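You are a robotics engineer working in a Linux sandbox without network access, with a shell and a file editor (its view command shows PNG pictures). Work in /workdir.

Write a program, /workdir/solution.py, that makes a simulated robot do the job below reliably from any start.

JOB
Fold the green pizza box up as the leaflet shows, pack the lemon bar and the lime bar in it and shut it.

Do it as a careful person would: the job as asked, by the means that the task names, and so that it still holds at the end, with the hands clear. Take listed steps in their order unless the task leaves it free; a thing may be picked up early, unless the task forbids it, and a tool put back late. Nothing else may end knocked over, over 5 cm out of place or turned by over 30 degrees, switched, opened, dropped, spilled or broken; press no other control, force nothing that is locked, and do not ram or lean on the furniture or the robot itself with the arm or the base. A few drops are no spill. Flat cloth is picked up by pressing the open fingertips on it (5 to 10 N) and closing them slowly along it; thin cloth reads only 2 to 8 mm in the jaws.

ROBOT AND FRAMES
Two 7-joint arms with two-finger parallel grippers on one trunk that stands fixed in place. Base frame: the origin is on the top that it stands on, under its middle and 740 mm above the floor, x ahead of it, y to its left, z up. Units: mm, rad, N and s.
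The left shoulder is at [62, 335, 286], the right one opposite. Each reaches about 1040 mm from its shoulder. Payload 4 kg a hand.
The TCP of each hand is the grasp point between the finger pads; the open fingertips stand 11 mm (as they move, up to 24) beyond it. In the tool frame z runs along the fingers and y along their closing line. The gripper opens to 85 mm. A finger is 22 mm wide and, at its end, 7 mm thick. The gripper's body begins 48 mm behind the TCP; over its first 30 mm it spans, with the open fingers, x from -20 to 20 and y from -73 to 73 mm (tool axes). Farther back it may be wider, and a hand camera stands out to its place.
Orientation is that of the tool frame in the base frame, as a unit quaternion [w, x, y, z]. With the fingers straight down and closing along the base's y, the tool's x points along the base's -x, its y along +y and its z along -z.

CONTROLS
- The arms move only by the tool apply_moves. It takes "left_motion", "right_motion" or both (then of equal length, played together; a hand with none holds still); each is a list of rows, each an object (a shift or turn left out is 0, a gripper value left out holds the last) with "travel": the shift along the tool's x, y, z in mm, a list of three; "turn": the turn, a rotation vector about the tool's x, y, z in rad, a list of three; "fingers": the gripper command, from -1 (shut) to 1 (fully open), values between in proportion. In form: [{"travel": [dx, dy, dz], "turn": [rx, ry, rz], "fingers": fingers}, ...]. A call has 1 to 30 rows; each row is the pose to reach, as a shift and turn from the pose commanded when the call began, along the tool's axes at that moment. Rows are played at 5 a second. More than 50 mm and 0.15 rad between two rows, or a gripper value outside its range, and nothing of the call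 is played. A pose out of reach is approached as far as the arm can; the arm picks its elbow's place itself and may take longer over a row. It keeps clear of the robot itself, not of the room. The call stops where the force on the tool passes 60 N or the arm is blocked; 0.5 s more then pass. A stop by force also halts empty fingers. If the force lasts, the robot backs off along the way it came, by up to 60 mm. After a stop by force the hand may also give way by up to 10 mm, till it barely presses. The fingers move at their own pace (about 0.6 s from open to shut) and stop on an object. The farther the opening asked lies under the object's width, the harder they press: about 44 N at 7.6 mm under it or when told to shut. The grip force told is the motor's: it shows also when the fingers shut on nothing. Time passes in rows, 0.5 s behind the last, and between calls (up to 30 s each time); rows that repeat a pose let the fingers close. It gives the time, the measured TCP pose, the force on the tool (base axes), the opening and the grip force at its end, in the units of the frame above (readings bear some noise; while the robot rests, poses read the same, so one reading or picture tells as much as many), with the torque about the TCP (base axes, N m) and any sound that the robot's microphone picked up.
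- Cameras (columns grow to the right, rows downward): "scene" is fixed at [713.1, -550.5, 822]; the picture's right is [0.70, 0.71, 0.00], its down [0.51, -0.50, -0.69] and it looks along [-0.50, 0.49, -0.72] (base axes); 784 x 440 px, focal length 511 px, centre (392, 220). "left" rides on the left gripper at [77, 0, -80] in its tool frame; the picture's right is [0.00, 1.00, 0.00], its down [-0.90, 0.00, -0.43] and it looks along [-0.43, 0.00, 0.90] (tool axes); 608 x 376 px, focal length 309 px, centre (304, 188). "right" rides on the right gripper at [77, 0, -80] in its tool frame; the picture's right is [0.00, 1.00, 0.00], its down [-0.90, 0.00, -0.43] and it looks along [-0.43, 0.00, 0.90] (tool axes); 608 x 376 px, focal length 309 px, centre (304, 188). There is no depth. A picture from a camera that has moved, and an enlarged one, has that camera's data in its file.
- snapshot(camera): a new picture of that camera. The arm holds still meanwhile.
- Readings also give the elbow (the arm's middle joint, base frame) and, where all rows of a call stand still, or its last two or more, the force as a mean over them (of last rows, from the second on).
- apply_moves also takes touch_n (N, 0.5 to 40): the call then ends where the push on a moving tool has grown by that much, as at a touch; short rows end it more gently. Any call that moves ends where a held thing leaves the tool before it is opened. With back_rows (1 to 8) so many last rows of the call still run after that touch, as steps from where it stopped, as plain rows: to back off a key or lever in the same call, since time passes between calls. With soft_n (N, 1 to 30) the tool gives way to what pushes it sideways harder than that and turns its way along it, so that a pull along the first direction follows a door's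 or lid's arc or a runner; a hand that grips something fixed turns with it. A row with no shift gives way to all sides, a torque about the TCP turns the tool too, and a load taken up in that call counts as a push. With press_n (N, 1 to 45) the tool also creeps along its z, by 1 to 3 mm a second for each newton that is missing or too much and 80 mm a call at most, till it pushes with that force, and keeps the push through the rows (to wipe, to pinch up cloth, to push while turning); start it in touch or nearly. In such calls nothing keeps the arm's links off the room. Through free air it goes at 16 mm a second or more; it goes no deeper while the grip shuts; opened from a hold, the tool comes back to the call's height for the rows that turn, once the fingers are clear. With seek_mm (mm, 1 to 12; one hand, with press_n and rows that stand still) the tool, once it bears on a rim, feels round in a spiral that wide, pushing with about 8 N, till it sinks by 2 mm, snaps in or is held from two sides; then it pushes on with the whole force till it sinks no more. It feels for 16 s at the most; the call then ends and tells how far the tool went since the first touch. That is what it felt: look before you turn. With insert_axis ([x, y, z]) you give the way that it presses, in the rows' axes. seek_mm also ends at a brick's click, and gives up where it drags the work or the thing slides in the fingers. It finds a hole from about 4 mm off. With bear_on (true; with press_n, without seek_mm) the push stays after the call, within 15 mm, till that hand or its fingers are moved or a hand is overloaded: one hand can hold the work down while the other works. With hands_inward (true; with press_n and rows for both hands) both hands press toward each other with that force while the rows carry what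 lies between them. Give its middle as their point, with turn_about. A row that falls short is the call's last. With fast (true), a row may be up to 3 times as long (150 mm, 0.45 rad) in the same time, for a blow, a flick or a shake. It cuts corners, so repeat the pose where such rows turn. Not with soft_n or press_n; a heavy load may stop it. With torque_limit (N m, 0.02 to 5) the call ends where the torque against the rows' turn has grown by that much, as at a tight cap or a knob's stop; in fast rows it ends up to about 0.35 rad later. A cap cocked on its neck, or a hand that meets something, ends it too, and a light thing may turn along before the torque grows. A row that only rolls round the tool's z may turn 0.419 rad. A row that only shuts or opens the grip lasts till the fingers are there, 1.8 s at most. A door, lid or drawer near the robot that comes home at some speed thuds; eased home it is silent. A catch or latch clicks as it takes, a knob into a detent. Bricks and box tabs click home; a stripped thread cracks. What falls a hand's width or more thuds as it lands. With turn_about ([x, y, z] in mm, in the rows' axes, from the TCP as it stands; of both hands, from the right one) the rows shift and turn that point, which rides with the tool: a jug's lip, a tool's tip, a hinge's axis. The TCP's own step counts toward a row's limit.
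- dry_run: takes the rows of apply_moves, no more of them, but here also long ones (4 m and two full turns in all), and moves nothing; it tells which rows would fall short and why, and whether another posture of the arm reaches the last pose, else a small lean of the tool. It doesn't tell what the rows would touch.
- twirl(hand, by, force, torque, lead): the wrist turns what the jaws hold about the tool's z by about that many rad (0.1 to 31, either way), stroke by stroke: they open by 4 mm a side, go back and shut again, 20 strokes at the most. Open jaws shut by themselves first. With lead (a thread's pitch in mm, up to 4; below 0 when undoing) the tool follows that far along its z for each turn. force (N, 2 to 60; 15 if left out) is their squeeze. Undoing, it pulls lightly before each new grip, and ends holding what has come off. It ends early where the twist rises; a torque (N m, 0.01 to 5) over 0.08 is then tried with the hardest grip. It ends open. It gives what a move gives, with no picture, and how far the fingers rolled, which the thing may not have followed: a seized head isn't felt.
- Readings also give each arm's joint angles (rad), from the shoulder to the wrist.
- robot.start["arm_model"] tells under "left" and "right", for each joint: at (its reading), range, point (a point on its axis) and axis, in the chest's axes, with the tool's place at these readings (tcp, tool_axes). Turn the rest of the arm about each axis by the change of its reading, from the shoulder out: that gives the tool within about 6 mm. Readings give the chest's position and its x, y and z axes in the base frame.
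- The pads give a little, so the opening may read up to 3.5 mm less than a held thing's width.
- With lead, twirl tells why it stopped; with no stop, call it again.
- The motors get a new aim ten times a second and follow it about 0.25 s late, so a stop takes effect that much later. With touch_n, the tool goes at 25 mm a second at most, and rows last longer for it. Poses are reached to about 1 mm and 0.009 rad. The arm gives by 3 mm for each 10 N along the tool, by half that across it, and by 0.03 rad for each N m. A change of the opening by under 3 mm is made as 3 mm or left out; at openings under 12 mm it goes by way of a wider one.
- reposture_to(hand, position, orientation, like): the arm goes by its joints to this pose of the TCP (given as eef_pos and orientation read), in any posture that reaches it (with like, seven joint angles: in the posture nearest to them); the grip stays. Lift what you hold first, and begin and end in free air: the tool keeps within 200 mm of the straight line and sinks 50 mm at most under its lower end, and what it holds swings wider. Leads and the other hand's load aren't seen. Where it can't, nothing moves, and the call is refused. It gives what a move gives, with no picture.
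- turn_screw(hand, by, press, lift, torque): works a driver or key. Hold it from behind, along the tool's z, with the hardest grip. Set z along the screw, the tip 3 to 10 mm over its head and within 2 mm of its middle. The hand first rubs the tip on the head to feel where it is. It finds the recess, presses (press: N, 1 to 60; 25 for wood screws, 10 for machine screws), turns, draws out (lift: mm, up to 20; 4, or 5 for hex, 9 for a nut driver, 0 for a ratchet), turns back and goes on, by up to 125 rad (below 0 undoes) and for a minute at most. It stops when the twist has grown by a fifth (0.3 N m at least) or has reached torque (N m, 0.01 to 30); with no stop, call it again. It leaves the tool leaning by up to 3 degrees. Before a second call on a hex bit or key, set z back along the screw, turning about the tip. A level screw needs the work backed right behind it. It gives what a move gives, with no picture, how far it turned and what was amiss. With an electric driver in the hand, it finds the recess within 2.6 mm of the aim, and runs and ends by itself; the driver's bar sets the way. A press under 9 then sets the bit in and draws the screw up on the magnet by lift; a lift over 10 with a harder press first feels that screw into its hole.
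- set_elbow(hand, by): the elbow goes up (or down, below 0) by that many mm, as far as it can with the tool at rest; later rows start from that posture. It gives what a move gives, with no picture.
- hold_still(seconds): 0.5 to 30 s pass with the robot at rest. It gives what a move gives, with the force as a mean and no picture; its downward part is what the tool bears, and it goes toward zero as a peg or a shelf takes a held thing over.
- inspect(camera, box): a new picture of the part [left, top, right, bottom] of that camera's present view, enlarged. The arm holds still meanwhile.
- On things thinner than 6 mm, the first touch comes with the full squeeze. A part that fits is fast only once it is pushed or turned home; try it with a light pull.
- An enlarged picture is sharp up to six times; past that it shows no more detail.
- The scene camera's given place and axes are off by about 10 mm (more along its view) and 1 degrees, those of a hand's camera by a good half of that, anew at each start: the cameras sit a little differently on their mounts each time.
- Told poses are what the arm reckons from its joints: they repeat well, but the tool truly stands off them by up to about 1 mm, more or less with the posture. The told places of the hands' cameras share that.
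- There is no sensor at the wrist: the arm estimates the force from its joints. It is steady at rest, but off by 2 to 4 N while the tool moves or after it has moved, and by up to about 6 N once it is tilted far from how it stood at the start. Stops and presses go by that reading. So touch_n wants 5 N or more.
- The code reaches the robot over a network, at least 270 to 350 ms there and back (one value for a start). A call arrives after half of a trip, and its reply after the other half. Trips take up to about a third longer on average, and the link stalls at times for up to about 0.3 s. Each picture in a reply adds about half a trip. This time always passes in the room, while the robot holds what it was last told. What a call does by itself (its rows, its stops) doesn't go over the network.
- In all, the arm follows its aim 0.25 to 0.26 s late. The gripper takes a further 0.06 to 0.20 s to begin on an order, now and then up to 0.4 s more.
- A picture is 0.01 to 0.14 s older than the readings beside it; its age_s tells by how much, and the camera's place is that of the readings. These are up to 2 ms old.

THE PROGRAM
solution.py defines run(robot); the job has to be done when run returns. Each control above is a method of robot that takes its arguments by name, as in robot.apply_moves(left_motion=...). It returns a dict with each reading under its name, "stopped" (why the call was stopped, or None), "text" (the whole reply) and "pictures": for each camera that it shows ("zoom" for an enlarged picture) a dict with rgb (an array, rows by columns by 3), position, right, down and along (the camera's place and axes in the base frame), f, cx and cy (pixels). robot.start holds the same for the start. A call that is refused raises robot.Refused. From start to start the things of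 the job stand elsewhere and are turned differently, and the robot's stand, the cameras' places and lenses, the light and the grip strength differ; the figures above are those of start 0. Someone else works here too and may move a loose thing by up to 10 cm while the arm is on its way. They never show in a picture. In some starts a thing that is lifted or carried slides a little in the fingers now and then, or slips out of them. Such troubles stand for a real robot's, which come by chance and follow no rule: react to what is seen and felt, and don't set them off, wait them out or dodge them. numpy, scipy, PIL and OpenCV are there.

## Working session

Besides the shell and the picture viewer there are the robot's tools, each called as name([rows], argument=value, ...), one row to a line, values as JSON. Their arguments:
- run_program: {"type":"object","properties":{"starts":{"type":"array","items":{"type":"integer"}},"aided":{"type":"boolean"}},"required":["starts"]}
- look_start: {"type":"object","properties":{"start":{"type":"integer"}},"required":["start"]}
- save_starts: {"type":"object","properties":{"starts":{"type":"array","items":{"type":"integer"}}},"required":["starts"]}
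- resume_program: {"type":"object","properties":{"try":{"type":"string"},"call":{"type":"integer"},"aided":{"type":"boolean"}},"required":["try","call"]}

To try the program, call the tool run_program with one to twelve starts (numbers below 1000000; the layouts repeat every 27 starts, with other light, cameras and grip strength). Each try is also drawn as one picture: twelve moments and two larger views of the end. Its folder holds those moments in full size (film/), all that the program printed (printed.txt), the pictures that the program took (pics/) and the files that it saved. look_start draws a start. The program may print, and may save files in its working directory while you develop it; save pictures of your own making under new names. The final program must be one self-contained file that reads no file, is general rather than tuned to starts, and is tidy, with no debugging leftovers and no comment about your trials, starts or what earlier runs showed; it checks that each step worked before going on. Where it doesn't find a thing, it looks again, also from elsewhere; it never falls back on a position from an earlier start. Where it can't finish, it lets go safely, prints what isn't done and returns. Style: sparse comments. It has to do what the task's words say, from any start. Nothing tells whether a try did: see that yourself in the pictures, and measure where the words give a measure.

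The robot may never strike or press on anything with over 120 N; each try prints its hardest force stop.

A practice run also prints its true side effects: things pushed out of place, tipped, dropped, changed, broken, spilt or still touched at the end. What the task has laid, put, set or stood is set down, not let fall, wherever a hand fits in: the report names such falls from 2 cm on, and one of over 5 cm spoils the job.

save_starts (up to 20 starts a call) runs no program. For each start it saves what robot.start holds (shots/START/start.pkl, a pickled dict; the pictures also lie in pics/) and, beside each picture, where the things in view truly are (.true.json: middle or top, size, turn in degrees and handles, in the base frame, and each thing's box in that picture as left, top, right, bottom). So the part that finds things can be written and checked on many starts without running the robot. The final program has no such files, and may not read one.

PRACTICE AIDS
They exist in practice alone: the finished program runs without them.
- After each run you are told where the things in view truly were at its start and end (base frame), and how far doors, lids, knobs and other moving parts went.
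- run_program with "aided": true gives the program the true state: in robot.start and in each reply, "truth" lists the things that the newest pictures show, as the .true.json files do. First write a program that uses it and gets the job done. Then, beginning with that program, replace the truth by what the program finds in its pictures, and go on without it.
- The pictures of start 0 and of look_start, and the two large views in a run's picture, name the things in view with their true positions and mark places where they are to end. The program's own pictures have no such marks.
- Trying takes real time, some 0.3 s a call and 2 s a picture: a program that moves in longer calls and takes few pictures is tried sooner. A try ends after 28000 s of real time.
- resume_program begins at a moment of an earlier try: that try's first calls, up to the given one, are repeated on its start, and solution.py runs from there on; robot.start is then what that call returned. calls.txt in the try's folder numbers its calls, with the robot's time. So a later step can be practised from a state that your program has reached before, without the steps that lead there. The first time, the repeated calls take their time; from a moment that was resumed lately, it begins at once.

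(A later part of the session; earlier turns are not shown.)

```bash
cd /workdir && cat src/a_geom.py
```

```text
"""Folds the green pizza box, packs the lemon bar and the lime bar in it and shuts it."""
import collections
import contextlib
import copy
import functools
import itertools
import re
from typing import NamedTuple

import cv2
import numpy as np
from scipy import linalg, ndimage, optimize
from scipy.spatial import cKDTree
from scipy.spatial.transform import Rotation

HANDS = ("left", "right")
SIDE = {"left": 1, "right": -1}
OTHER = {"left": "right", "right": "left"}
UP = np.array([0.0, 0.0, 1.0])


class Trouble(Exception):
    pass


class NoWay(Trouble):
    pass


class NoRoom(Trouble):
    pass


class DeadEnd(Trouble):
    pass


# ---------------------------------------------------------------- geometry (mm, degrees)

def sin(a):
    return np.sin(np.radians(a))


def cos(a):
    return np.cos(np.radians(a))


def first(items):
    return items[0]


def angle_of(x, y):
    return np.degrees(np.arctan2(y, x))


def toward(heading, length):
    return length * np.array([cos(heading), sin(heading)])


def wrap(a, period=360):
    return (a + period / 2) % period - period / 2


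def norm(v):
    return np.sqrt(np.einsum("...i,...i->...", v, v))


def turn(v):
    return Rotation.from_rotvec(np.radians(np.reshape(v, (-1, 3)))).as_matrix().reshape(np.shape(v) + (3,))


def turn_of(R):
    return np.degrees(Rotation.from_matrix(R).as_rotvec())


def yaw(a):
    return turn(np.multiply.outer(a, UP))


def tool(heading, lean=(0, 0)):
    """Fingers down, camera toward the heading, wrist leaning toward the vector lean."""
    return turn(np.asarray(lean, float) @ [[0, 1, 0], [-1, 0, 0]]) @ yaw(heading) @ np.diag([1.0, -1.0, -1.0])


def stance(R):
    """Heading and lean of tool orientations."""
    back = -R[..., 2]
    x = R[..., 0] - (back + UP) * (R[..., 2, 0] / (1 + back[..., 2]))[..., None]
    flat = norm(back[..., :2]) + 1e-9
    return angle_of(x[..., 0], x[..., 1]), back[..., :2] * (angle_of(back[..., 2], flat) / flat)[..., None]


class Pose(NamedTuple):
    p: np.ndarray
    R: np.ndarray
    w: float = 0.0

    def raised(self, dz):
        return self._replace(p=self.p + dz * UP)

    def opened(self, w):
        return self._replace(w=w)

    def placed(self, spot):
        """From the frame of a thing at spot (x, y, yaw) into the base frame."""
        return Pose(place(self.p, spot), yaw(spot[2]) @ self.R, self.w)

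    def mirrored(self, sx):
        M = np.diag([sx, 1, 1])
        return Pose(M @ self.p, M @ self.R @ np.diag([1, sx, 1]), self.w)


def place(points, spot):
    return np.asarray(points, float) @ yaw(spot[2]).T + [spot[0], spot[1], 0]


def place_all(points, spots):
    moved = points.reshape(-1, 3) @ yaw(spots[:, 2]).swapaxes(1, 2) + (spots * [1, 1, 0])[:, None]
    return moved.reshape(len(spots), *points.shape)


def unplace(points, spot):
    return (np.asarray(points, float) - [spot[0], spot[1], 0]) @ yaw(spot[2])


def between(poses, step, twist=8.0):
    """Rows that lead in straight lines from the first pose through the others."""
    rows = []
    for a, b in zip(poses, poses[1:]):
        d = turn_of(a.R.T @ b.R)
        n = max(1, int(np.ceil(max(norm(b.p - a.p) / step, norm(d) / twist) - 1e-6)))
        rows += [Pose(a.p + (b.p - a.p) * k / n, a.R @ turn(d * k / n), b.w) for k in range(1, n + 1)]
    return rows


# ---------------------------------------------------------------- the robot's shape

UPPER_ARM, FOREARM, WRIST = 420.8, 314.4, 309.5
LENS = np.array([77.0, 0.0, -80.0])
LENS_TILT = 25.6


def shoulder(hand):
    return np.array([62.0, 335.0 * SIDE[hand], 286.0])


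def tip_reach(w):
    return np.sqrt(57.5 ** 2 - (w / 2 - 5.5) ** 2) - 33


def tip_at(x, y, z, R, edge=0.0, w=0.0):
    """Pose with the fingertip (or its edge along the tool's x) over x, y and its lowest corner at height z."""
    t = tip_reach(w)
    corners = np.array([[a, b, t] for a in (-11, 11) for b in (-w / 2 - 6.5, w / 2 + 6.5)]) @ R.T
    p = np.array([x, y, 0.0]) - R @ [edge, 0, t]
    p[2] = z - corners[:, 2].min()
    return Pose(p, R, w)


def lens_at(point, heading):
    """Pose with the hand camera at point, looking straight down."""
    R = tool(heading) @ turn([0, LENS_TILT, 0])
    return Pose(np.asarray(point, float) - R @ LENS, R)


def hand_balls(w):
    """Balls (x, y, z, radius) that fill the hand, in the tool frame; the first four are the pads."""
    t, half = tip_reach(w), w / 2
    paired = [(0, half + 1, t - 11, 11), (0, half + 4, t - 27, 12), (0, half + 9, t - 49, 19),
              (0, 27 + 0.6 * half, -43, 19), (0, 44 + 0.24 * half, -63, 19), (-33, 14, -105, 24), (54, 28, -161, 21)]
    single = [(0, 0, -58, 20), (78, 0, -91, 20), (52, 0, -105, 14), (54, 0, -161, 21), (0, 0, -104, 42)]
    single += [(0, 0, z, 45) for z in range(-135, -311, -35)]
    return np.array([(x, s * y, z, r) for x, y, z, r in paired for s in (-1, 1)] + single, float)


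def balls_of(poses):
    """Centres (pose, ball, xyz) and radii of the hand's balls."""
    return np.array([hand_balls(q.w)[:, :3] @ q.R.T + q.p for q in poses]), hand_balls(0)[:, 3]


def arm_shape(hand, p, R):
    """Elbow and wrist with the elbow up, the roll of the last joint, and the slack to the arm's limits."""
    wrist = p - WRIST * R[..., 2]
    d = wrist - shoulder(hand)
    far, out, bearing = norm(d), norm(d[..., :2]), angle_of(d[..., 0], d[..., 1])
    bend = np.clip((UPPER_ARM ** 2 + far ** 2 - FOREARM ** 2) / (2 * UPPER_ARM * far), -1, 1)
    rise = angle_of(out, d[..., 2]) + np.degrees(np.arccos(bend))
    elbow = shoulder(hand) + UPPER_ARM * np.stack([cos(rise) * cos(bearing), cos(rise) * sin(bearing), sin(rise)], -1)
    nod = np.degrees(np.arccos(np.clip(((wrist - elbow) * R[..., 2]).sum(-1) / FOREARM, -1, 1)))
    roll = wrap(stance(R)[0] - bearing)
    # The robot keeps its knuckles off the columns as if the jaws were always open.
    knuckles = np.minimum(*(column_gap(p + R @ [0, y, -63]) for y in (-52, 52))) - 23
    margins = far - 245, 725 - far, out - 90, 2 * (112 - nod), 168 - abs(roll), 2 * (168 - abs(bearing)), 3 * knuckles
    return elbow, wrist, roll, np.minimum.reduce(margins)


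def cramped(hand, p, R):
    """Whether the upper arm is upright or tipped back; on the way there the arm may twist into another posture."""
    elbow, wrist = (point[..., :2] - shoulder(hand)[:2] for point in arm_shape(hand, p, R)[:2])
    return (elbow * wrist).sum(-1) < 40 * norm(wrist)


def arm_balls(hand, elbow, wrist):
    top = shoulder(hand)
    centres = [top + (elbow - top) * k for k in (0.37, 0.58, 0.79, 1.0)]
    centres += [elbow + (wrist - elbow) * k for k in (0.25, 0.5, 0.75, 1.0)]
    return np.stack(centres, -2), np.full(8, 55.0)


def joints_for(hand, pose):
    elbow, wrist, roll, _ = arm_shape(hand, pose.p, pose.R)
    d = wrist - shoulder(hand)
    bearing = angle_of(d[0], d[1])
    out = np.array([cos(bearing), sin(bearing), 0])
    upper, lower, last = (angle_of(v[2], v @ out) % 360 for v in (elbow - shoulder(hand), wrist - elbow, pose.R[:, 2]))
    return np.radians([-SIDE[hand] * bearing, wrap(upper), 0, lower - wrap(upper), 0, last - lower, -SIDE[hand] * roll])


def ball_gap(a, ra, b, rb):
    return (norm(a[..., :, None, :] - b[..., None, :, :]) - ra[:, None] - rb).min((-1, -2))


def column_gap(P):
    x, y, z = P[..., 0], abs(P[..., 1]), P[..., 2]
    return np.hypot(np.hypot(x - 60, y - 330), np.maximum(z - 286, 0)) - np.interp(z, [200, 250], [52, 63])


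def trunk_gap(P):
    """Distance from points to the mast and the arms' columns."""
    x, y, z = P[..., 0], abs(P[..., 1]), P[..., 2]
    foot = np.hypot(np.maximum(np.hypot(x + 5, y) - 48, 0), np.maximum(z - 120, 0))
    bracket = norm(np.maximum(np.stack([abs(x + 30) - 100, y - 25, abs(z - 83) - 13], -1), 0))
    k = np.clip((-0.29 * (x + 5) + 0.957 * (z - 95)), 0, 900)
    pole = norm(np.stack([x + 5 + 0.29 * k, y, z - 95 - 0.957 * k], -1)) - 30
    return np.minimum.reduce([foot, bracket, pole, column_gap(P)])


# ---------------------------------------------------------------- the box
# Box frame: origin under the middle of the floor, y toward the lid. Outlines are those of the flat blank.

CARD = 3.0
SIDE_X, END_Y, WALL, LID_X, LID_LENGTH, FLAP = 76.5, 81.5, 51.0, 72.0, 152.5, 43.0
FLAP_Y = END_Y + WALL + LID_LENGTH
BAR = np.array([109.0, 49.0, 19.0])


def both_halves(half):
    return [(-x, y) for x, y in half[::-1]] + half


def panel_table():
    """name: (parent, outline); the hinge is the outline's closing edge."""
    table = {
        "floor": (None, [(-76.5, -81.5), (76.5, -81.5), (76.5, 81.5), (-76.5, 81.5)]),
        "front": ("floor", both_halves([(77, -132.5), (77, -81.5)])),
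        "rim": ("front", both_halves([(73, -139.8), (73, -132.5)])),
        "inner": ("rim", both_halves([(25, -188), (27, -191.2), (57, -191.2), (59, -188), (71, -188), (73, -139.8)])),
        "back": ("floor", both_halves([(76.5, 132.5), (76.5, 81.5)])),
        "lid": ("back", both_halves([(72, 285), (72, 132.5)])),
        "flap": ("lid", both_halves([(56, 328), (67.5, 285)])),
    }
    for sx in (-1, 1):
        table["side", sx] = ("floor", [(sx * x, y) for x, y in [(76.5, -78), (127.5, -78), (127.5, 78), (76.5, 78)]])
        wing = [(72, 139), (90, 147), (104, 161), (112, 175), (115, 187), (115, 263), (72, 279)]
        table["wing", sx] = ("lid", [(sx * x, y) for x, y in wing])
        for sy in (-1, 1):
            ear = [(79.5, 78), (79.5, 137), (115.5, 137), (125.5, 117), (125.5, 78)]
            table["ear", sx, sy] = (("side", sx), [(sx * x, sy * y) for x, y in ear])
    return {name: (parent, np.insert(np.array(outline, float), 2, CARD / 2, 1))
            for name, (parent, outline) in table.items()}


PANELS = panel_table()


def folded(angles):
    """name: (R, t) that takes the flat panel to its place in the box frame."""
    moves = {"floor": (np.eye(3), np.zeros(3))}
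    for name, (parent, outline) in PANELS.items():
        if parent:
            axis = (outline[-1] - outline[0]) / norm(outline[-1] - outline[0])
            axis *= np.sign(np.cross(axis, outline.mean(0) - outline[0])[2])
            R = turn(axis * angles.get(name, 0))
            Rp, tp = moves[parent]
            moves[name] = (Rp @ R, Rp @ (outline[0] - R @ outline[0]) + tp)
    return moves


def inside(outline, P):
    a, b = outline[:, :2], np.roll(outline[:, :2], -1, 0)
    x, y = P[..., 0, None], P[..., 1, None]
    spans = (a[:, 1] > y) != (b[:, 1] > y)
    return (spans & (x < a[:, 0] + (y - a[:, 1]) * (b[:, 0] - a[:, 0]) / (b[:, 1] - a[:, 1] + 1e-9))).sum(-1) % 2 == 1


def along_edge(a, b, step, ends=0.0):
    n = max(1, int(round(norm(b - a) / step)))
    return a + (b - a) * (np.arange(n)[:, None] + ends) / n


def box_points(angles, step, filled=True):
    points = []
    for name, (R, t) in folded(angles).items():
        outline = PANELS[name][1]
        flat = [along_edge(a, b, step) for a, b in zip(outline, np.roll(outline, -1, 0))]
        if filled:
            lo, hi = outline.min(0) + step / 2, outline.max(0)
            grid = np.mgrid[lo[0]:hi[0]:step, lo[1]:hi[1]:step, CARD / 2:CARD:CARD].reshape(3, -1).T
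            flat.append(grid[inside(outline, grid)])
        points.append(np.vstack(flat) @ R.T + t)
    return np.vstack(points)
```

```bash
cd /workdir && grep -n "BAR_GRIPS" -B30 -A45 src/d_jobs.py | sed -n 1,140p; sed -n 1,45p src/d_jobs.py
```

```text
298-        return 202 * cos(a) + 1.5 * sin(a), 1.5 + 202 * sin(a)
299-
300-    def perform(self, angles, attempt, hand, holder):
301-        at, grip, foot = hand.at, holder.at.opened(2), np.array([0, -83, 0])
302-        tipped = lambda a: Pose(foot + turn([a, 0, 0]) @ (grip.p - foot), turn([a, 0, 0]) @ grip.R, 2)
303-        holder.pinch()
304-        hand.go(30, at(225, 43))
305-        holder.go(5, *map(tipped, (3, 6, 9)))
306-        hand.go(6, at(198.5 - 1.5 * attempt, 43))
307-        holder.go(5, *map(tipped, (6, 3, 0)))
308-        hand.go(20, *[at(*self.arc(a)) for a in (18, 25, 35, 45, 55, 65, 75, 85, 95)])
309-        hand.arms.wait(5)
310-        hand.go(20, *[at(*self.arc(a)) for a in range(80, 29, -10)], at(215, 100))
311-
312-    def done(self, angles):
313-        return angles.get("back", 0) > 25
314-
315-
316-def bar_grip(lean):
317-    """A way to hold a bar by its long sides, in its own frame."""
318-    q = tip_at(-11 * sin(lean), 0, 5 - 2 * abs(sin(lean)), tool(0, (lean, 0)), w=46).opened(66)
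319-    return Way([over(q), q], q, (lean / 22) ** 2)
320-
321-
322-def grip_strain(things, pose, spots):
323-    centres, radii = balls_of([pose])
324-    gap = things.query(place_all(centres[0], spots), distance_upper_bound=80)[0] - radii
325-    return strain(gap[:, 4:].min(1), 10) + strain(gap[:, :4].min(1) + 6, 6)
326-
327-
328:BAR_GRIPS = [bar_grip(lean) for lean in (0, -10, 10, -20, 20, -32, 32, -45)]
329-
330-
331-class Pack(Step):
332-    """Sets a bar down in the tray; ways has each grip twice, half a turn apart."""
333-    name, shapes = "packing the bars", [OPEN_BOX]
334-
335-    def __init__(self, y):
336-        self.slot, box = np.array([0, y, 0.0]), cKDTree(box_points(OPEN_BOX, 8))
337-
338-        def placed(way, turned):
339-            poses = [q.opened(54).raised(CARD).placed((0, y, turned)) for q in way.poses]
340-            return way._replace(poses=poses, cost=way.cost + grip_strain(box, poses[1], np.zeros((1, 3)))[0] / 2)
341:        self.ways = [[placed(way, turned) for turned in (0, 180)] for way in BAR_GRIPS]
342-        self.parts = [sum(self.ways, [])]
343-
344-    def spot(self, box):
345-        return np.r_[place(self.slot, box)[:2], box[2]]
346-
347-    def holds(self, box, bar):
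348-        corners = unplace(place(bar_points(200), bar), box) - self.slot
349-        return (abs(corners[:, :2]) < [SIDE_X, BAR[1] / 2 + 16]).all()
350-
351-
352-def lid_point(back, lid, along, inward):
353-    """y and z of a point given along the lid from its hinge and inward from its plane."""
354-    return [END_Y, CARD / 2] + toward(back, WALL) + toward(back + lid, along) + toward(back + lid + 90, inward)
355-
356-
357-class LowerLid(Step):
358-    """Both hands squeeze the wings inward and carry the lid by them till they stick between the sides."""
359-    name, watch = "bringing the lid down", {"back": (30, 100), "lid": (0, 92)}
360-    result, seen_from_afar = {"back": 88, "lid": 60, **dict.fromkeys(WINGS, 88)}, True
361-    shapes = [{**LID_READY, "back": a, "lid": b} for a, b in ((40, 0), (70, 0), (90, 40))]
362-    COURSE = ((50, 0, 0), (60, 0, 0), (70, 0, 0), (80, 5, 0), (88, 10, 0), (90, 20, 0), (90, 28, 5), (90, 36, 10),
363-              (90, 44, 12), (90, 52, 12), (90, 60, 12), (90, 68, 12), (90, 76, 12))
364-
365-    def __init__(self):
366-        self.parts = [list(self.squeezers(sx)) for sx in (-1, 1)]
367-
368-    def squeezers(self, sx):
369-        for heading, lean in itertools.product((0, 180), (0, -10, 10)):
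370-            def at(x, back, lid, ahead=0, R=tool(heading, (12, lean)), edge=-11 * cos(heading)):
371-                y, z = lid_point(back, lid, 122, 24)
372-                return Pose(np.array([x, y - ahead, z]) - R @ [edge, 0, tip_reach(0)], R).mirrored(sx)
373-            poses = [at(110, 40, 0).raised(55), at(110, 40, 0), at(66, 40, 0), at(66, 70, 0), at(66, 90, 20),
374-                     at(66, 90, 48, 12), at(66, 90, 76, 12), at(95, 90, 76, 12)]
375-            yield Way(poses, at, (lean / 5) ** 2)
376-
377-    def perform(self, angles, attempt, *hands):
378-        def both(step, *course):
379-            hands[0].together(hands[1], step, *([hand.at(*point) for point in course] for hand in hands))
380-
381-        back, lid = angles["back"], angles.get("lid", 0)
382-        both(30, (110, back, lid))
383-        both(8, (66, back, lid))
384-        both(11, *[(66, *point) for point in self.COURSE if point[0] + point[1] > back + lid + 4])
385-        hands[0].arms.wait(5)
386-        both(8, (95, *self.COURSE[-1]))


# ---------------------------------------------------------------- the steps of the job, in the box frame

HOVER = 144.0
SIDES, WINGS = ([(kind, sx) for sx in (-1, 1)] for kind in ("side", "wing"))
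EARS = [("ear", sx, sy) for sx in (-1, 1) for sy in (-1, 1)]
SIDES_UP = {**dict.fromkeys(SIDES, 92), **dict.fromkeys(EARS, -35)}
EARS_IN = {**dict.fromkeys(SIDES, 89), **dict.fromkeys(EARS, 90)}
TRAY = {**EARS_IN, "front": 90, "rim": 81, "inner": 98}
LID_READY = {**TRAY, **dict.fromkeys(WINGS, 61), "flap": 100}
OPEN_BOX = {**LID_READY, "back": 40}
SHUT_BOX = {**LID_READY, **dict.fromkeys(WINGS, 88), "back": 90, "lid": 90}
FRONT_FOOT = [(-45, -END_Y, 0), (45, -END_Y, 0)]
HINGES = {name: (-60 if name in EARS else 0, 125) for name in PANELS if name != "floor"}


class Way(NamedTuple):
    """A manner in which one hand can play its part: key poses from hovering on, what the step makes its rows from,
    the line along which it pushes or holds, and the points that have to lie on the table."""
    poses: list
    at: object
    cost: float
    line: float = 0.0
    footing: list = None


def over(pose):
    return pose.raised(max(HOVER - pose.p[2], 50))


def stances(leans):
    """Tool orientations that lean about one of their own axes only, so that the pads bear on a face or an edge."""
    for heading in range(0, 360, 45):
        yield tool(heading), 0.0
        for lean, way in itertools.product(leans, range(0, 360, 90)):
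            yield tool(heading, toward(heading + way, lean)), (lean / 20) ** 2


def holders(places, angles, leans=(10, 18)):
    """Ways to press the card onto the table at one of the places (x, y, cost, line)."""
    walls = cKDTree(box_points(angles, 6))
    for (x, y, cost, line), (R, awkward) in itertools.product(places, stances(leans)):
        q = tip_at(x, y, CARD, R)
        centres, radii = balls_of([q])
```

```bash
cd /workdir && cat src/e_plan.py src/c_arms.py
```

```text
# ---------------------------------------------------------------- where the box has to lie, and which hand does what

def strain(margin, easy):
    return np.where(margin < 0, np.inf, 1.5 * np.clip(1 - margin / easy, 0, 1) ** 2)


def body(hand, p, R, w):
    """Balls of the hand and its arm, their radii, the slack of the joints and the roll of the last."""
    shape = hand_balls(w)
    elbow, wrist, roll, slack = arm_shape(hand, p, R)
    arm, radii = arm_balls(hand, elbow, wrist)
    balls = np.concatenate([p[..., None, :] + shape[:, :3] @ R.swapaxes(-1, -2), arm], -2)
    return balls, np.r_[shape[:, 3], radii], slack, roll


def box_gap(room, shapes, spots):
    """Room round the box at each spot; below zero also where it would hang too far over the table's edge."""
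    points = np.unique(np.round(np.vstack([box_points(shape, 30, filled=False) for shape in shapes])), axis=0)
    gap = room.support(spots) - 60
    for flat in (True, False):
        chosen, at = points[(points[:, 2] < 4) == flat], np.flatnonzero(gap > -20)
        if len(chosen):
            gap[at] = np.minimum(gap[at], room.gap(place_all(chosen, spots[at]), flat).min(1, initial=99) - 5)
    return gap


def placed_all(way, spots):
    p, R = np.array([q.p for q in way.poses]), np.array([q.R for q in way.poses])
    return place_all(p, spots), yaw(spots[:, 2])[:, None] @ R


def way_cost(room, hand, way, spots):
    p, R = placed_all(way, spots)
    _, _, roll, slack = arm_shape(hand, p, R)
    slack = np.where(np.ptp(roll, axis=1) < 180, slack.min(1), -1)
    cost = way.cost + room.shunned[hand, id(way.at)] + strain(slack, 35)
    if way.footing:
        cost += strain(room.support(place_all(np.array(way.footing, float), spots)).min(1) - 14, 20)
    at = np.flatnonzero(cost < np.inf)
    balls, radii, _, _ = body(hand, p[at], R[at], max(q.w for q in way.poses))
    cost[at] += strain((room.gap(balls) - radii).min((1, 2)) - 4, 25)
    return cost


def arms_gap(roles, spots):
    """Room between the two arms, down to the barrels of the hands."""
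    balls, radii = [], np.r_[[57] * 8, 45, 45]
    for (hand, way), k in zip(roles.items(), in_step(*roles.values())):
        p, R = placed_all(way, spots)
        barrel = np.stack([p - 215 * R[..., 2], p - 120 * R[..., 2]], -2)
        arm = arm_balls(hand, *arm_shape(hand, p, R)[:2])[0]
        balls.append(np.concatenate([arm, barrel], -2)[:, k].astype(np.float32))
    return ball_gap(balls[0], radii, balls[1], radii).min(1)


def in_step(a, b):
    k = np.arange(max(len(a.poses), len(b.poses)))
    return np.minimum(k, len(a.poses) - 1), np.minimum(k, len(b.poses) - 1)


def pairings(step):
    """(cost, index, index) of the ways in which the two hands keep clear of each other."""
    if not hasattr(step, "pairs"):
        balls = [[balls_of(way.poses) for way in part] for part in step.parts]
        step.pairs = []
        for (i, a), (j, b) in itertools.product(*map(enumerate, step.parts)):
            if abs(a.line - b.line) < 120:
                k, m = in_step(a, b)
                gap = ball_gap(balls[0][i][0][k], balls[0][i][1], balls[1][j][0][m], balls[1][j][1]).min()
                if gap > 2:
                    step.pairs.append((float(strain(gap, 16)) + ((a.line - b.line) / 80) ** 2, i, j))
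        step.pairs.sort(key=lambda pair: pair[0] + step.parts[0][pair[1]].cost + step.parts[1][pair[2]].cost)
    return step.pairs


def cast(room, step, spots):
    """The least cost of a step with the box at each spot, and the hands and ways that give it."""
    total, roles = strain(box_gap(room, step.shapes, spots), 15), [None] * len(spots)
    at = np.flatnonzero(total < np.inf)
    best, chosen, options = np.full(len(at), np.inf), np.zeros(len(at), int), []
    cost_of = functools.cache(lambda hand, part, i: way_cost(room, hand, step.parts[part][i], spots[at]))
    pairs = pairings(step) if len(step.parts) > 1 else [(0, i, None) for i in range(len(step.parts[0]))]
    for (cost, i, j), hand in itertools.product(pairs if len(at) else [], HANDS):
        own, option = cost_of(hand, 0, i) + cost, {hand: step.parts[0][i]}
        if j is not None and (own < best).any():
            option[OTHER[hand]] = step.parts[1][j]
            own += cost_of(OTHER[hand], 1, j)
            near = np.flatnonzero(own < best)
            if len(near):
                own[near] += 2.5 * strain(arms_gap(option, spots[at[near]]), 55)
        if len(option) == len(step.parts):
            chosen[own < best], best = len(options), np.minimum(own, best)
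            options.append(option)
    total[at] += best
    for s, k in zip(at[best < np.inf], chosen[best < np.inf]):
        roles[s] = options[k]
    return total, roles


def bar_gap(points, spot):
    local = unplace(points, spot)
    return norm(np.maximum(abs(local) - BAR * [0.5, 0.5, 1], 0))


def moved(a, b):
    return norm(a[..., :2] - b[..., :2]) + 2 * abs(wrap(a[..., 2] - b[..., 2], 180))


def drag_courses(room, angles, start, end):
    """(cost, spots) of the best few clear courses for the box, straight or by way of a third spot."""
    chance, n = np.random.default_rng(1), int(moved(start, end) / 24) + 2
    vias = start + chance.random((80, 3)) * (end - start) + chance.normal(0, [20, 20, 8], (80, 3))
    vias = np.r_[[(start + end) / 2], vias]
    courses = np.r_[np.linspace(start, vias, n), np.linspace(vias, end, n)[1:]].swapaxes(0, 1)
    gaps = box_gap(room, [angles], courses.reshape(-1, 3)).reshape(len(vias), -1)
    costs = (moved(start, vias) + moved(vias, end)) / 140 + 2 * strain(gaps.clip(0), 15).mean(1)
    clear = gaps.min(1) > np.minimum(0, gaps[:, 0] - 1)
    return sorted(zip(costs[clear], courses[clear]), key=first)[:4]


def shift_cost(a, b):
    d = a[..., None, :] - b
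    return 3 + norm(d[..., :2]) / 120 + abs(wrap(d[..., 2])) / 30


class Plan:
    """The cost of every step at every station of a grid, and of all that is left from there on."""

    def __init__(self, room, spot, order):
        grid = np.mgrid[60:361:15, -330:331:22, -60:61:12].reshape(3, -1).T + UP * 180 * round(spot[2] / 180)
        grid = grid[box_gap(room, [SHUT_BOX], grid) > 0]
        casts, self.leeway = {}, {}
        for step in itertools.chain(*order):
            for self.leeway[step] in LEEWAYS:
                casts[step] = cast(room.eased(self.leeway[step]), step, grid)
                if np.isfinite(casts[step][0]).sum() >= 5:
                    break
        useful = np.min([cost for cost, _ in casts.values()], 0) < np.inf
        self.room, self.order, self.stations, self.ruled_out = room, order, grid[useful], []
        self.own = {step: cost[useful] for step, (cost, _) in casts.items()}
        self.roles = {step: list(itertools.compress(roles, useful)) for step, (_, roles) in casts.items()}

    def reckon(self, bars):
        """Bars that lie in a step's way add to its cost, for they have to be put aside."""
        self.known, self.cost = {}, {}
        for step, own in self.own.items():
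            at = np.flatnonzero(own < np.inf)
            self.cost[step] = own.copy()
            self.cost[step][at] += self.hindrance(step, self.stations[at], bars)

    def hindrance(self, step, spots, bars):
        points = place_all(box_points(step.shapes[0], 40, filled=False), spots)
        failures = sum(6.0 * (norm(spots - spot) < 45) for failed, spot in self.ruled_out if failed is step)
        return failures + sum(0.6 * (bar_gap(points, bar).min(1) < 25) for bar in bars)

    def pending(self, left):
        return next(([step for step in stage if step in left] for stage in self.order if left.intersection(stage)), [])

    def ahead(self, left):
        """Cost of the steps that are left, for each station where the next of them may be done."""
        if not left:
            return np.zeros(len(self.stations))
        if left not in self.known:
            costs = [self.cost[step] + self.onward(left - {step}, self.stations) for step in self.pending(left)]
            self.known[left] = np.min(costs, 0)
        return self.known[left]

    def onward(self, left, spots):
        """The same with the box at any spot, from where it may be shifted first."""
        if not left:
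            return np.zeros(len(spots))
        ahead = self.ahead(left)
        good = np.argsort(ahead)[:250]
        nearest = cKDTree(self.stations / [15, 22, 12]).query(spots / [15, 22, 12], distance_upper_bound=0.9)[1]
        shifted = (shift_cost(spots, self.stations[good]) + ahead[good]).min(1, initial=np.inf)
        return np.minimum(np.r_[ahead, np.inf][nearest], shifted)

    def choices(self, left, spot, bars, movable):
        """(cost, step, station or None for here, roles) for what to do next, the best first."""
        found, here = [], spot[None]
        for step in self.pending(left):
            cost, roles = cast(self.room.eased(self.leeway[step]), step, here)
            cost = cost + self.hindrance(step, here, bars) + np.minimum(self.onward(left - {step}, here), 1e3)
            found.append((cost[0], step, None, roles[0]))
            if movable:
                cost = self.cost[step] + shift_cost(spot, self.stations)
                cost += np.minimum(self.onward(left - {step}, self.stations), 1e3)
                found += [(cost[k], step, self.stations[k], self.roles[step][k]) for k in np.argsort(cost)[:60]]
        return sorted((choice for choice in found if choice[0] < np.inf), key=first)


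# ---------------------------------------------------------------- moving the arms

def evened(rows):
    n = max(map(len, rows.values()))
    return {h: r + r[-1:] * (n - len(r)) for h, r in rows.items()}


class Arms:
    def __init__(self, robot):
        self.robot, self.last = robot, robot.start
        self.aim = {h: self.pose(h) for h in HANDS}
        self.heard = ""

    def pose(self, hand):
        w, x, y, z = self.last[hand + "_orientation"]
        R = Rotation.from_quat([x, y, z, w]).as_matrix()
        return Pose(np.array(self.last[hand + "_eef_pos"], float), R, min(85, self.last[hand + "_gripper_width"]))

    def force(self, hand):
        return np.array(self.last[hand + "_contact_force"], float)

    def settle(self, hands):
        for h in hands:
            self.aim[h] = self.pose(h).opened(self.aim[h].w)

    def take(self, reply):
        self.last = reply
        self.heard += " ".join(line for line in reply["text"].split("\n") if line.startswith("heard"))

    def motion(self, rows):
        def told(start, poses):
            turned = np.zeros(3)
            for q in poses:
                short = np.radians(turn_of(start.R.T @ q.R))
                turned = min(short, short - 2 * np.pi * short / max(norm(short), 1e-9), key=lambda v: norm(v - turned))
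                yield {"travel": ((q.p - start.p) @ start.R).tolist(), "turn": turned.tolist(),
                       "fingers": float(np.clip(q.w / 42.5 - 1, -1, 1))}
        return {h + "_motion": list(told(self.aim[h], r[:30])) for h, r in rows.items()}

    def reaches(self, rows):
        return "short by" not in self.robot.dry_run(**self.motion(evened(rows)))["text"]

    def play(self, rows, carrying=False, **options):
        """Plays rows of poses; gives why it stopped early, or None."""
        rows = evened(rows)
        left = max(map(len, rows.values()))
        for _ in range(left // 30 + 12):
            self.take(self.robot.apply_moves(**self.motion(rows), **options))
            why = self.last["stopped"]
            row = re.search(r"row (\d+)", why or "")
            done = int(row.group(1)) if row else min(30, left)
            for h, r in rows.items():
                self.aim[h] = r[done - 1]
            if "out of reach" in self.last["text"]:
                self.settle(rows)
                raise Trouble("a pose was out of reach")
            lead = dict.fromkeys(rows, [])
            if why:
                self.settle(HANDS)
                if "held thing" not in why or carrying:
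                    return why
                lead = evened({h: between([self.aim[h], r[done - 1]], 30) for h, r in rows.items()})
            rows = {h: lead[h] + r[done:] for h, r in rows.items()}
            left = max(map(len, rows.values()))
            if not left:
                return None
        return "stopped too often"

    def must(self, ways, step=30, carrying=False):
        """Straight lines through each hand's poses, at step mm a row."""
        why = self.play({h: between([self.aim[h], *way], step) for h, way in ways.items()}, carrying)
        if why:
            raise Trouble(why)

    def rise(self, hands, height):
        if hands:
            self.must({h: [self.aim[h].raised(max(height - self.aim[h].p[2], 20))] for h in hands}, 35)
            self.settle(hands)

    def grip(self, hand, w):
        self.play({hand: [self.aim[hand].opened(w)] * 3})

    def squeeze(self, hand, width, firmly):
        """Closes on something soft just enough to lift it, since a deeper stroke dents it; tells whether it is held."""
        for depth, enough in [(4.5, 1.1), (5.5, 0.7)][firmly:]:
            self.grip(hand, width + 3)
            self.grip(hand, width - depth)
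            if self.holds(hand, enough):
                return True
        return False

    def holds(self, hand, force=0.45):
        readings = []
        for _ in range(3):
            self.wait(0.5)
            readings.append(self.last[hand + "_gripper_force"])
        return np.mean(readings) > force

    def bear_on(self, hand, force):
        down = (-UP @ self.aim[hand].R).tolist()
        self.play({hand: [self.aim[hand]] * 5}, press_n=force, bear_on=True, insert_axis=down)
        self.settle([hand])

    def wait(self, seconds):
        self.take(self.robot.hold_still(seconds=seconds))

    def reposture(self, hand, pose):
        x, y, z, w = Rotation.from_matrix(pose.R).as_quat().tolist()
        self.take(self.robot.reposture_to(hand=hand, position=pose.p.tolist(), orientation=[w, x, y, z],
                                          like=joints_for(hand, pose).tolist()))
        self.aim[hand] = pose.opened(self.aim[hand].w)
        if self.last["stopped"]:
            self.settle(HANDS)
            raise Trouble(self.last["stopped"])

    def twisted(self, hand):
        stray = wrap(np.degrees(self.last[hand + "_joint angles"] - joints_for(hand, self.aim[hand])))
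        return abs(stray[2]) > 62 or abs(stray[4]) > 100

    def mend_elbow(self, hand, slack):
        if norm(arm_shape(hand, *self.aim[hand][:2])[0] - self.last[hand + "_elbow"]) > slack:
            self.take(self.robot.set_elbow(hand=hand, by=300))
            self.settle([hand])
```

```bash
cd /workdir && grep -nE "lemon" runs/103_start1109/log.txt | cut -c1-260 | head -20; ls runs/103_start1109/ runs/103_start1109/film | head -40; ls runs/103_start1109/pics | wc -l; cat runs/103_start1109/printed.txt | head
```

```text
7:ROOM box(165 53 -17) lemon(24 -195 -56) lime(171 -294 -81) table(-80 -456 608 728)
10:ROOM box(165 53 -17) lemon(24 -195 -56) lime(171 -294 -81) table(-80 -456 608 728)
144:  #170 363s apply |l*5 p(92 -108 41) w0/23 F(0 -1 -1) |r F(-3 -5 32)  T: lemon(16 -253 -54)(0, 10.0)
145:  #171 369s apply |l*23 p(157 -52 51) w0/23 F(-1 -1 -1) |r F(-3 -5 32)  T: s-=82 e--=151 lemon(10 -284 -55)(0, 10.0)
185:STANDBACK False {'lemon'}
runs/103_start1109/:
calls.txt
film
film.png
log.txt
pics
printed.txt
room.pkl
shots.pkl
solution.py

runs/103_start1109/film:
00_0s.png
01_47s.png
02_101s.png
03_149s.png
04_214s.png
05_265s.png
06_373s.png
07_460s.png
08_644s.png
09_884s.png
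10_983s.png
11_1114s.png
388
Stopped: packing the bars does not work
Not done: packing the bars, bringing the lid down, shutting the lid
```

```bash
cd /workdir && sed -n 138,150p runs/103_start1109/log.txt | cut -c1-220; python3 -c "
from PIL import Image
im=Image.open('runs/103_start1109/film/07_460s.png'); print(im.size)
a=Image.open('runs/103_start1109/film/05_265s.png')
W,H=im.size
box=(int(W*0.3),int(H*0.55),int(W*0.7),H)
o=Image.new('RGB',(1280,480))
o.paste(a.crop(box).resize((640,480),Image.LANCZOS),(0,0)); o.paste(im.crop(box).resize((640,480),Image.LANCZOS),(640,0)); o.save('v/m.png')"
```

```text
  #162 355s apply |l F(2 0 0) |r*13 p(237 5 144) w0/23 F(3 0 1) 
  ~ (196 1 12) sh0.87 d1.4 
  SEE  err([-0.5 -0.5 -0. ]) 
  #166 359s apply |l F(2 0 0) |r*7 p(238 4 26) w0/22 F(0 -2 11) 
  #167 360s apply |l F(2 0 0) |r*5 p(238 4 26) w0/18 F(-3 -6 32) 
  ~ confirm [ 0.4 -0.3 -0. ] sh0.88 d1.5
  #170 363s apply |l*5 p(92 -108 41) w0/23 F(0 -1 -1) |r F(-3 -5 32)  T: lemon(16 -253 -54)(0, 10.0)
  #171 369s apply |l*23 p(157 -52 51) w0/23 F(-1 -1 -1) |r F(-3 -5 32)  T: s-=82 e--=151 lemon(10 -284 -55)(0, 10.0)
  #172 373s hold_ |l F(-1 0 0) |r F(-2 -5 31) 
  #173 375s apply |l*6 p(165 -123 50) w0/23 F(-1 -1 0) |r F(-2 -5 31)  T: s-=80 e--=86
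  #174 377s apply |l*8 p(95 -66 59) w0/22 F(0 2 0) |r F(-2 -5 31)  T: box(196 2 12)
  #175 379s apply |l*6 p(96 -67 59) w0/23 F(0 0 0) |r F(-2 -5 31)  T: s-=90
  #176 381s apply |l*4 p(96 -67 144) w0/23 F(0 0 0) |r*4 p(238 4 132) w0/23 F(3 0 -1)  T: box(196 1 12)
(640, 400)
```

View /workdir/v/m.png

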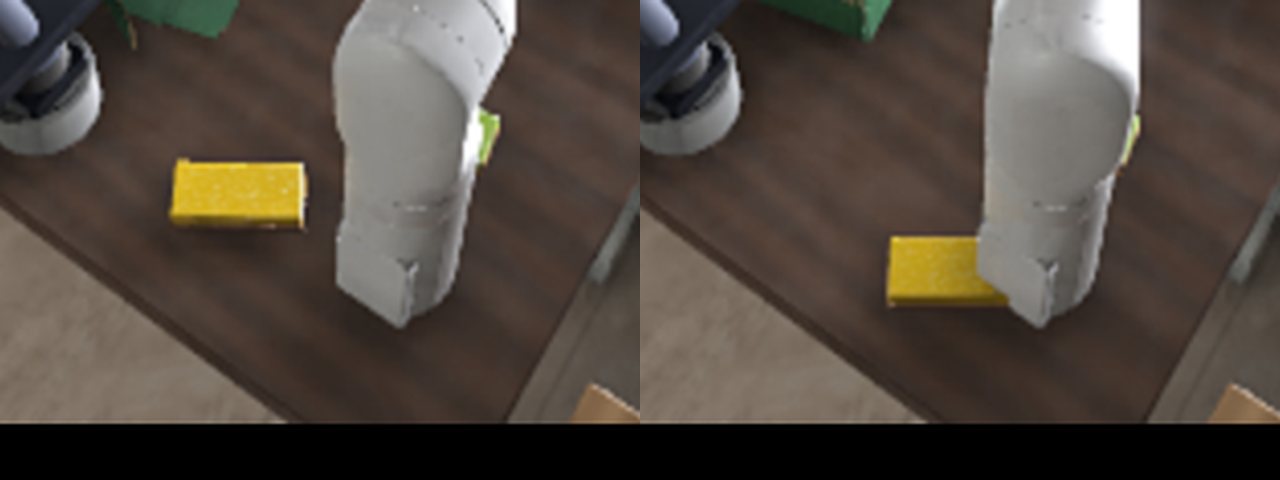

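```bash
cd /workdir && cat t51.py; echo ------; cat stub.py | head -120; echo -----; cat st.sh; grep -n "class Room" -A95 src/b_vision.py
```

```text
exec(open('t34.py').read().split("if __name__")[0])
def go(J):
    J.survey=lambda:None; del out[:]
    try: Job.work(J)
    except Trouble as t: print('STOP',t)
    print(' '.join(out))
out=[]
R,_,_=room_of(16)
J=Job(Stub()); J.room,J.spot,J.bars,J.angles=R,np.array((180,-66,12.)),{'lime':np.array((280,520,0.))},OPEN_BOX
J.plan=Plan(R,J.spot,J.order); J.plan.reckon(J.bars.values()); J.pilot=Pilot(J.arms,R); J.note_things(); J.arms.force=lambda h:np.zeros(3)
J.left=frozenset([*J.order[-3],*J.order[-2],*J.order[-1]]); t=time.time(); go(J); print(time.time()-t)
------
# kinematic dry run of the executor on the surveyed rooms
exec(open('t4.py').read().split("if __name__")[0])
import traceback
class Stub:
    class Refused(Exception): pass
    def __init__(s):
        s.q={h:lens_at(np.multiply((250,430,480),[1,SIDE[h],1]),90*SIDE[h]) for h in HANDS}; s.t=0; s.calls=0; s.start=s.reply(); s.minslack=99
    def reply(s):
        r=dict(text='heard: click, click',stopped=None,time=s.t)
        for h,q in s.q.items():
            x,y,z,w=Rotation.from_matrix(q.R).as_quat()
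            r.update({h+'_eef_pos':q.p+[0,0,4]*np.array(q.p[2]<23.5),h+'_orientation':[w,x,y,z],h+'_gripper_width':q.w,h+'_gripper_force':3*(30<q.w<47),h+'_contact_force':[0,0,0],h+'_joint angles':joints_for(h,q),h+'_elbow':arm_shape(h,q.p,q.R)[0]})
        return r
    def apply_moves(s,**k):
        for h in HANDS:
            rows=k.get(h+'_motion')
            if rows:
                assert len(rows)<=30; p,R,_=s.q[h]; a=s.q[h]
                for r in rows:
                    b=Pose(p+R@r['travel'],R@turn(np.degrees(r['turn'])),round((r['fingers']+1)*42.5,3))
                    assert norm(b.p-a.p)<=50 and norm(turn_of(a.R.T@b.R))<8.55,(norm(b.p-a.p),norm(turn_of(a.R.T@b.R))); a=b
                    s.minslack=min(s.minslack,arm_shape(h,b.p,b.R)[3])
                s.q[h]=b; n=len(rows)
        s.t+=n/5+.9; s.calls+=1; return s.reply()
    def dry_run(s,**k): return dict(text='')
    def hold_still(s,seconds): s.t+=seconds+.4; return s.reply()
def survey(self):
    self.room,self.spot,B=room_of(N); self.bars=dict(zip(BARS,B))
    self.plan=Plan(self.room,self.spot,self.order); self.plan.reckon(self.bars.values()); self.pilot=Pilot(self.arms,self.room); self.note_things()
    self.arms.force=lambda h:np.zeros(3)
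def look(self,step=Step()):
    self.arms.robot.t+=1
    if type(step) is not Step:
        if step.seen_from_afar: self.stand_back(place(box_points({**self.angles,**step.result},50),self.spot),False)
        self.angles={**self.angles,**step.result}; out.append(f'{label(step)}')
    self.sought.clear(); self.plan.reckon(self.bars.values())
    self.note_things()
Job.survey,Job.look=survey,look
Job.confirm_box=lambda s:None
Job.shoot=lambda s,h=HANDS:[]
def find_bar(views,name,box,near=None): return near
def wrapm(name,f):
    g=getattr(Job,name)
    def h(self,*a): out.append(f(self,*a)); return g(self,*a)
    setattr(Job,name,h)
wrapm('drag',lambda s,h,w,sp:f'drag{h[0]}{np.round(sp[-1]).astype(int).tolist()}')
wrapm('carry',lambda s,n,h,i,k,g,f:f'carry:{n},{h[0]}{np.round(s.bars[n]).astype(int).tolist()}>{np.round(g()).astype(int).tolist()}')
wrapm('recover',lambda s,t:f'!!{t}')
_s=Flight.search
def search(self):
    t=time.time(); r=_s(self)
    if len(r)>2 or time.time()-t>2: out.append(f'<{len(r)}legs {time.time()-t:.0f}s>')
    return r
Flight.search=search
for N in map(int,sys.argv[1:]):
    out=[]; t=time.time(); R=Stub()
    try: run(R)
    except Exception: print(traceback.format_exc(limit=-3)[-400:])
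    print(N,' '.join(out),f'| robot {R.t:.0f}s calls {R.calls} slack {R.minslack:.0f} cpu {time.time()-t:.0f}',flush=True)
-----
#!/bin/bash
# st.sh list1 list2 : stub on two cores
python3 stub.py $1 > o1.txt 2>&1 & python3 stub.py $2 > o2.txt 2>&1; wait; cat o1.txt o2.txt | grep -v '^The box\|^Not done' | cut -c1-${3:-520}
343:class Room:
344-    """The table top and the free space over it, from what the pictures show to be bare."""
345-    CELL, TOP = 8, 320
346-
347-    def __init__(self, views, box, bars):
348-        cells = ground_cells(0, self.CELL)
349-        blank = np.any([inside(outline, unplace(cells, box)) for _, outline in PANELS.values()], 0)
350-        ring = ndimage.binary_dilation(blank, iterations=7) & ~ndimage.binary_dilation(blank, iterations=2)
351-        levels = np.arange(0, self.TOP, self.CELL)
352-        voxels = (cells[:, :, None] + np.multiply.outer(levels, UP)).astype(np.float32)
353-        free, wood = np.zeros(voxels.shape[:3], bool), []
354-        shades = {h: self.shades([v for v in views if v.hand == h], cells[blank], cells[ring]) for h in HANDS}
355-        for v in views:
356-            grey, brown, brightness = shades[v.hand]
357-            red = (grey - cv2.blur(v.green, (5, 5))) / (grey - brown)
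358-            things = np.zeros_like(v.open)
359-            for P in [place(o, box) for _, o in PANELS.values()] + [place(bar_hull(12), bar) for bar in bars]:
360-                cv2.fillConvexPoly(things, cv2.convexHull(np.round(v.project(P).clip(-4000, 4000)).astype(np.int32)), 1)
361-            things = cv2.dilate(things, np.ones((13, 13), np.uint8)) > 0
362-            coloured = ndimage.binary_dilation(v.card | v.bar["lemon"] | v.bar["lime"], iterations=9)
363-            bare = (red > 0.38) & (red < 1.9) | things & coloured
364-            bare = ndimage.binary_opening(bare & (v.open > 0), iterations=3)
365-            free |= v.read(bare, v.project(voxels))
366-            woodiness = red - 0.5 * np.log((v.rgb[..., 1] + 4) / (brightness + 4))
367-            wood.append(np.where(v.read(bare & ~things, v.project(cells)), v.read(woodiness, v.project(cells)), np.nan))
368-        on_table = np.array([box, *bars, *map(shoulder, HANDS)])[:, :2]
369-        self.table = self.table_edges(np.ma.masked_invalid(wood).mean(0), cells, on_table)
370-        free[:, :, 0] |= blank | (trunk_gap(cells + 80 * UP) < 45)
371-        height = np.where(free.any(2), levels[free.argmax(2)], self.TOP)
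372-        self.build(np.where(self.support(cells) > 0, ndimage.grey_opening(height, 3), ndimage.grey_opening(height, 9)))
373-
374-    @staticmethod
375-    def shades(views, on_card, around):
376-        """How green a camera shows grey, judged by the card, and how green and how bright the wood."""
377-        def samples(P):
378-            pixels = [v.project(P)[v.read(v.open, v.project(P)) > 0] for v in views]
379-            return np.vstack([v.read(np.dstack([v.green, v.rgb[..., 1]]), uv) for v, uv in zip(views, pixels)])
380-        wood = samples(around)
381-        return np.median(samples(on_card)[:, 0]) - 0.21, *np.median(wood[wood[:, 0] < np.percentile(wood[:, 0], 65)], 0)
382-
383-    def filled_out(self, height, cells):
384-        """The cameras see under a leaning sheet, so each thing gets its usual cross-section all along, a bit taller."""
385-        labels, count = ndimage.label((height > 0) & (height < self.TOP))
386-        for thing in (labels == k + 1 for k in range(count)):
387-            strips = np.rint(cells[thing][:, :2] @ toward(np.arange(0, 180, 2), 1 / self.CELL)).astype(int)
388-            h, strips = height[thing], (strips - strips.min(0)).T
389-            strip = min(strips, key=lambda s: abs(h - (np.bincount(s, h) / np.bincount(s).clip(1))[s]).sum())
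390-            for s in np.unique(strip):
391-                h[strip == s] = h[strip == s].clip(np.percentile(h[strip == s], 70, method="nearest"))
392-            height[thing] = h + 0.3 * (h - 130).clip(0)
393-        return height
394-
395-    def build(self, height):
396-        cells, levels = ground_cells(0, self.CELL), np.arange(0, 800, self.CELL)
397-        self.height, self.shunned, self.leeway = height.copy(), collections.Counter(), 0
398-        wall = (height == self.TOP) & (cells[..., 0] > self.table[1, 0])
399-        height = np.where(wall, levels[-1], self.filled_out(height.copy(), cells))
400-        self.field = (ndimage.distance_transform_edt(levels >= height[..., None]).astype(np.float32) - 0.5) * self.CELL
401-        self.flat = self.field[:, :, :1].copy()
402-        for k, z in enumerate(levels):
403-            self.field[:, :, k] = np.minimum(self.field[:, :, k], trunk_gap(cells + z * UP))
404-
405-    @staticmethod
406-    def table_edges(wood, cells, known):
407-        """Lowest and highest x and y of the table: where the wood first ends beyond the things that lie on it."""
408-        edges = np.zeros((2, 2))
409-        for axis, (lo, hi) in enumerate([(-420, 420), (-60, 240)]):
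410-            places, across = np.moveaxis(cells, axis, 0)[:, 0, axis], np.moveaxis(cells, axis, 0)[0, :, 1 - axis]
411-            profile = np.ma.median(np.moveaxis(wood, axis, 0)[:, (across > lo) & (across < hi)], 1)
412-            profile = np.interp(places, places[~np.ma.getmaskarray(profile)], profile.compressed().clip(max=0.95), 0, 0)
413-            for end, sign in enumerate((-1, 1)):
414-                out, level = sign * places[::sign], profile[::sign]
415-                drop, lasting = (np.convolve(level, np.sign(np.arange(-n, n + 1)) / n, "same") for n in (2, 6))
416-                peaks = (drop > 0.2) & (lasting > 0.15) & (drop == ndimage.maximum_filter1d(drop, 5))
417-                peaks &= out > (sign * known[:, axis]).max() + 20
418-                edges[end, axis] = sign * (out[peaks][0] if peaks.any() else out[-1])
419-        return edges
420-
421-    def gap(self, P, flat=False):
422-        """Distance from points to the nearest standing thing; flat card passes under the robot's own feet."""
423-        field = self.flat if flat else self.field
424-        index = np.rint((P - [AREA[0], AREA[1], 0]) / self.CELL).astype(np.int32)
425-        return field.ravel()[np.ravel_multi_index(np.moveaxis(index, -1, 0), field.shape, mode="clip")] + self.leeway
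426-
427-    def eased(self, leeway):
428-        """The same room with the margins round the things cut by at least that much."""
429-        room = copy.copy(self)
430-        room.leeway = max(leeway, self.leeway)
431-        return room
432-
433-    def support(self, P):
434-        """How far points lie inside the table's edges."""
435-        return np.minimum(P[..., :2] - self.table[0], self.table[1] - P[..., :2]).min(-1)
```

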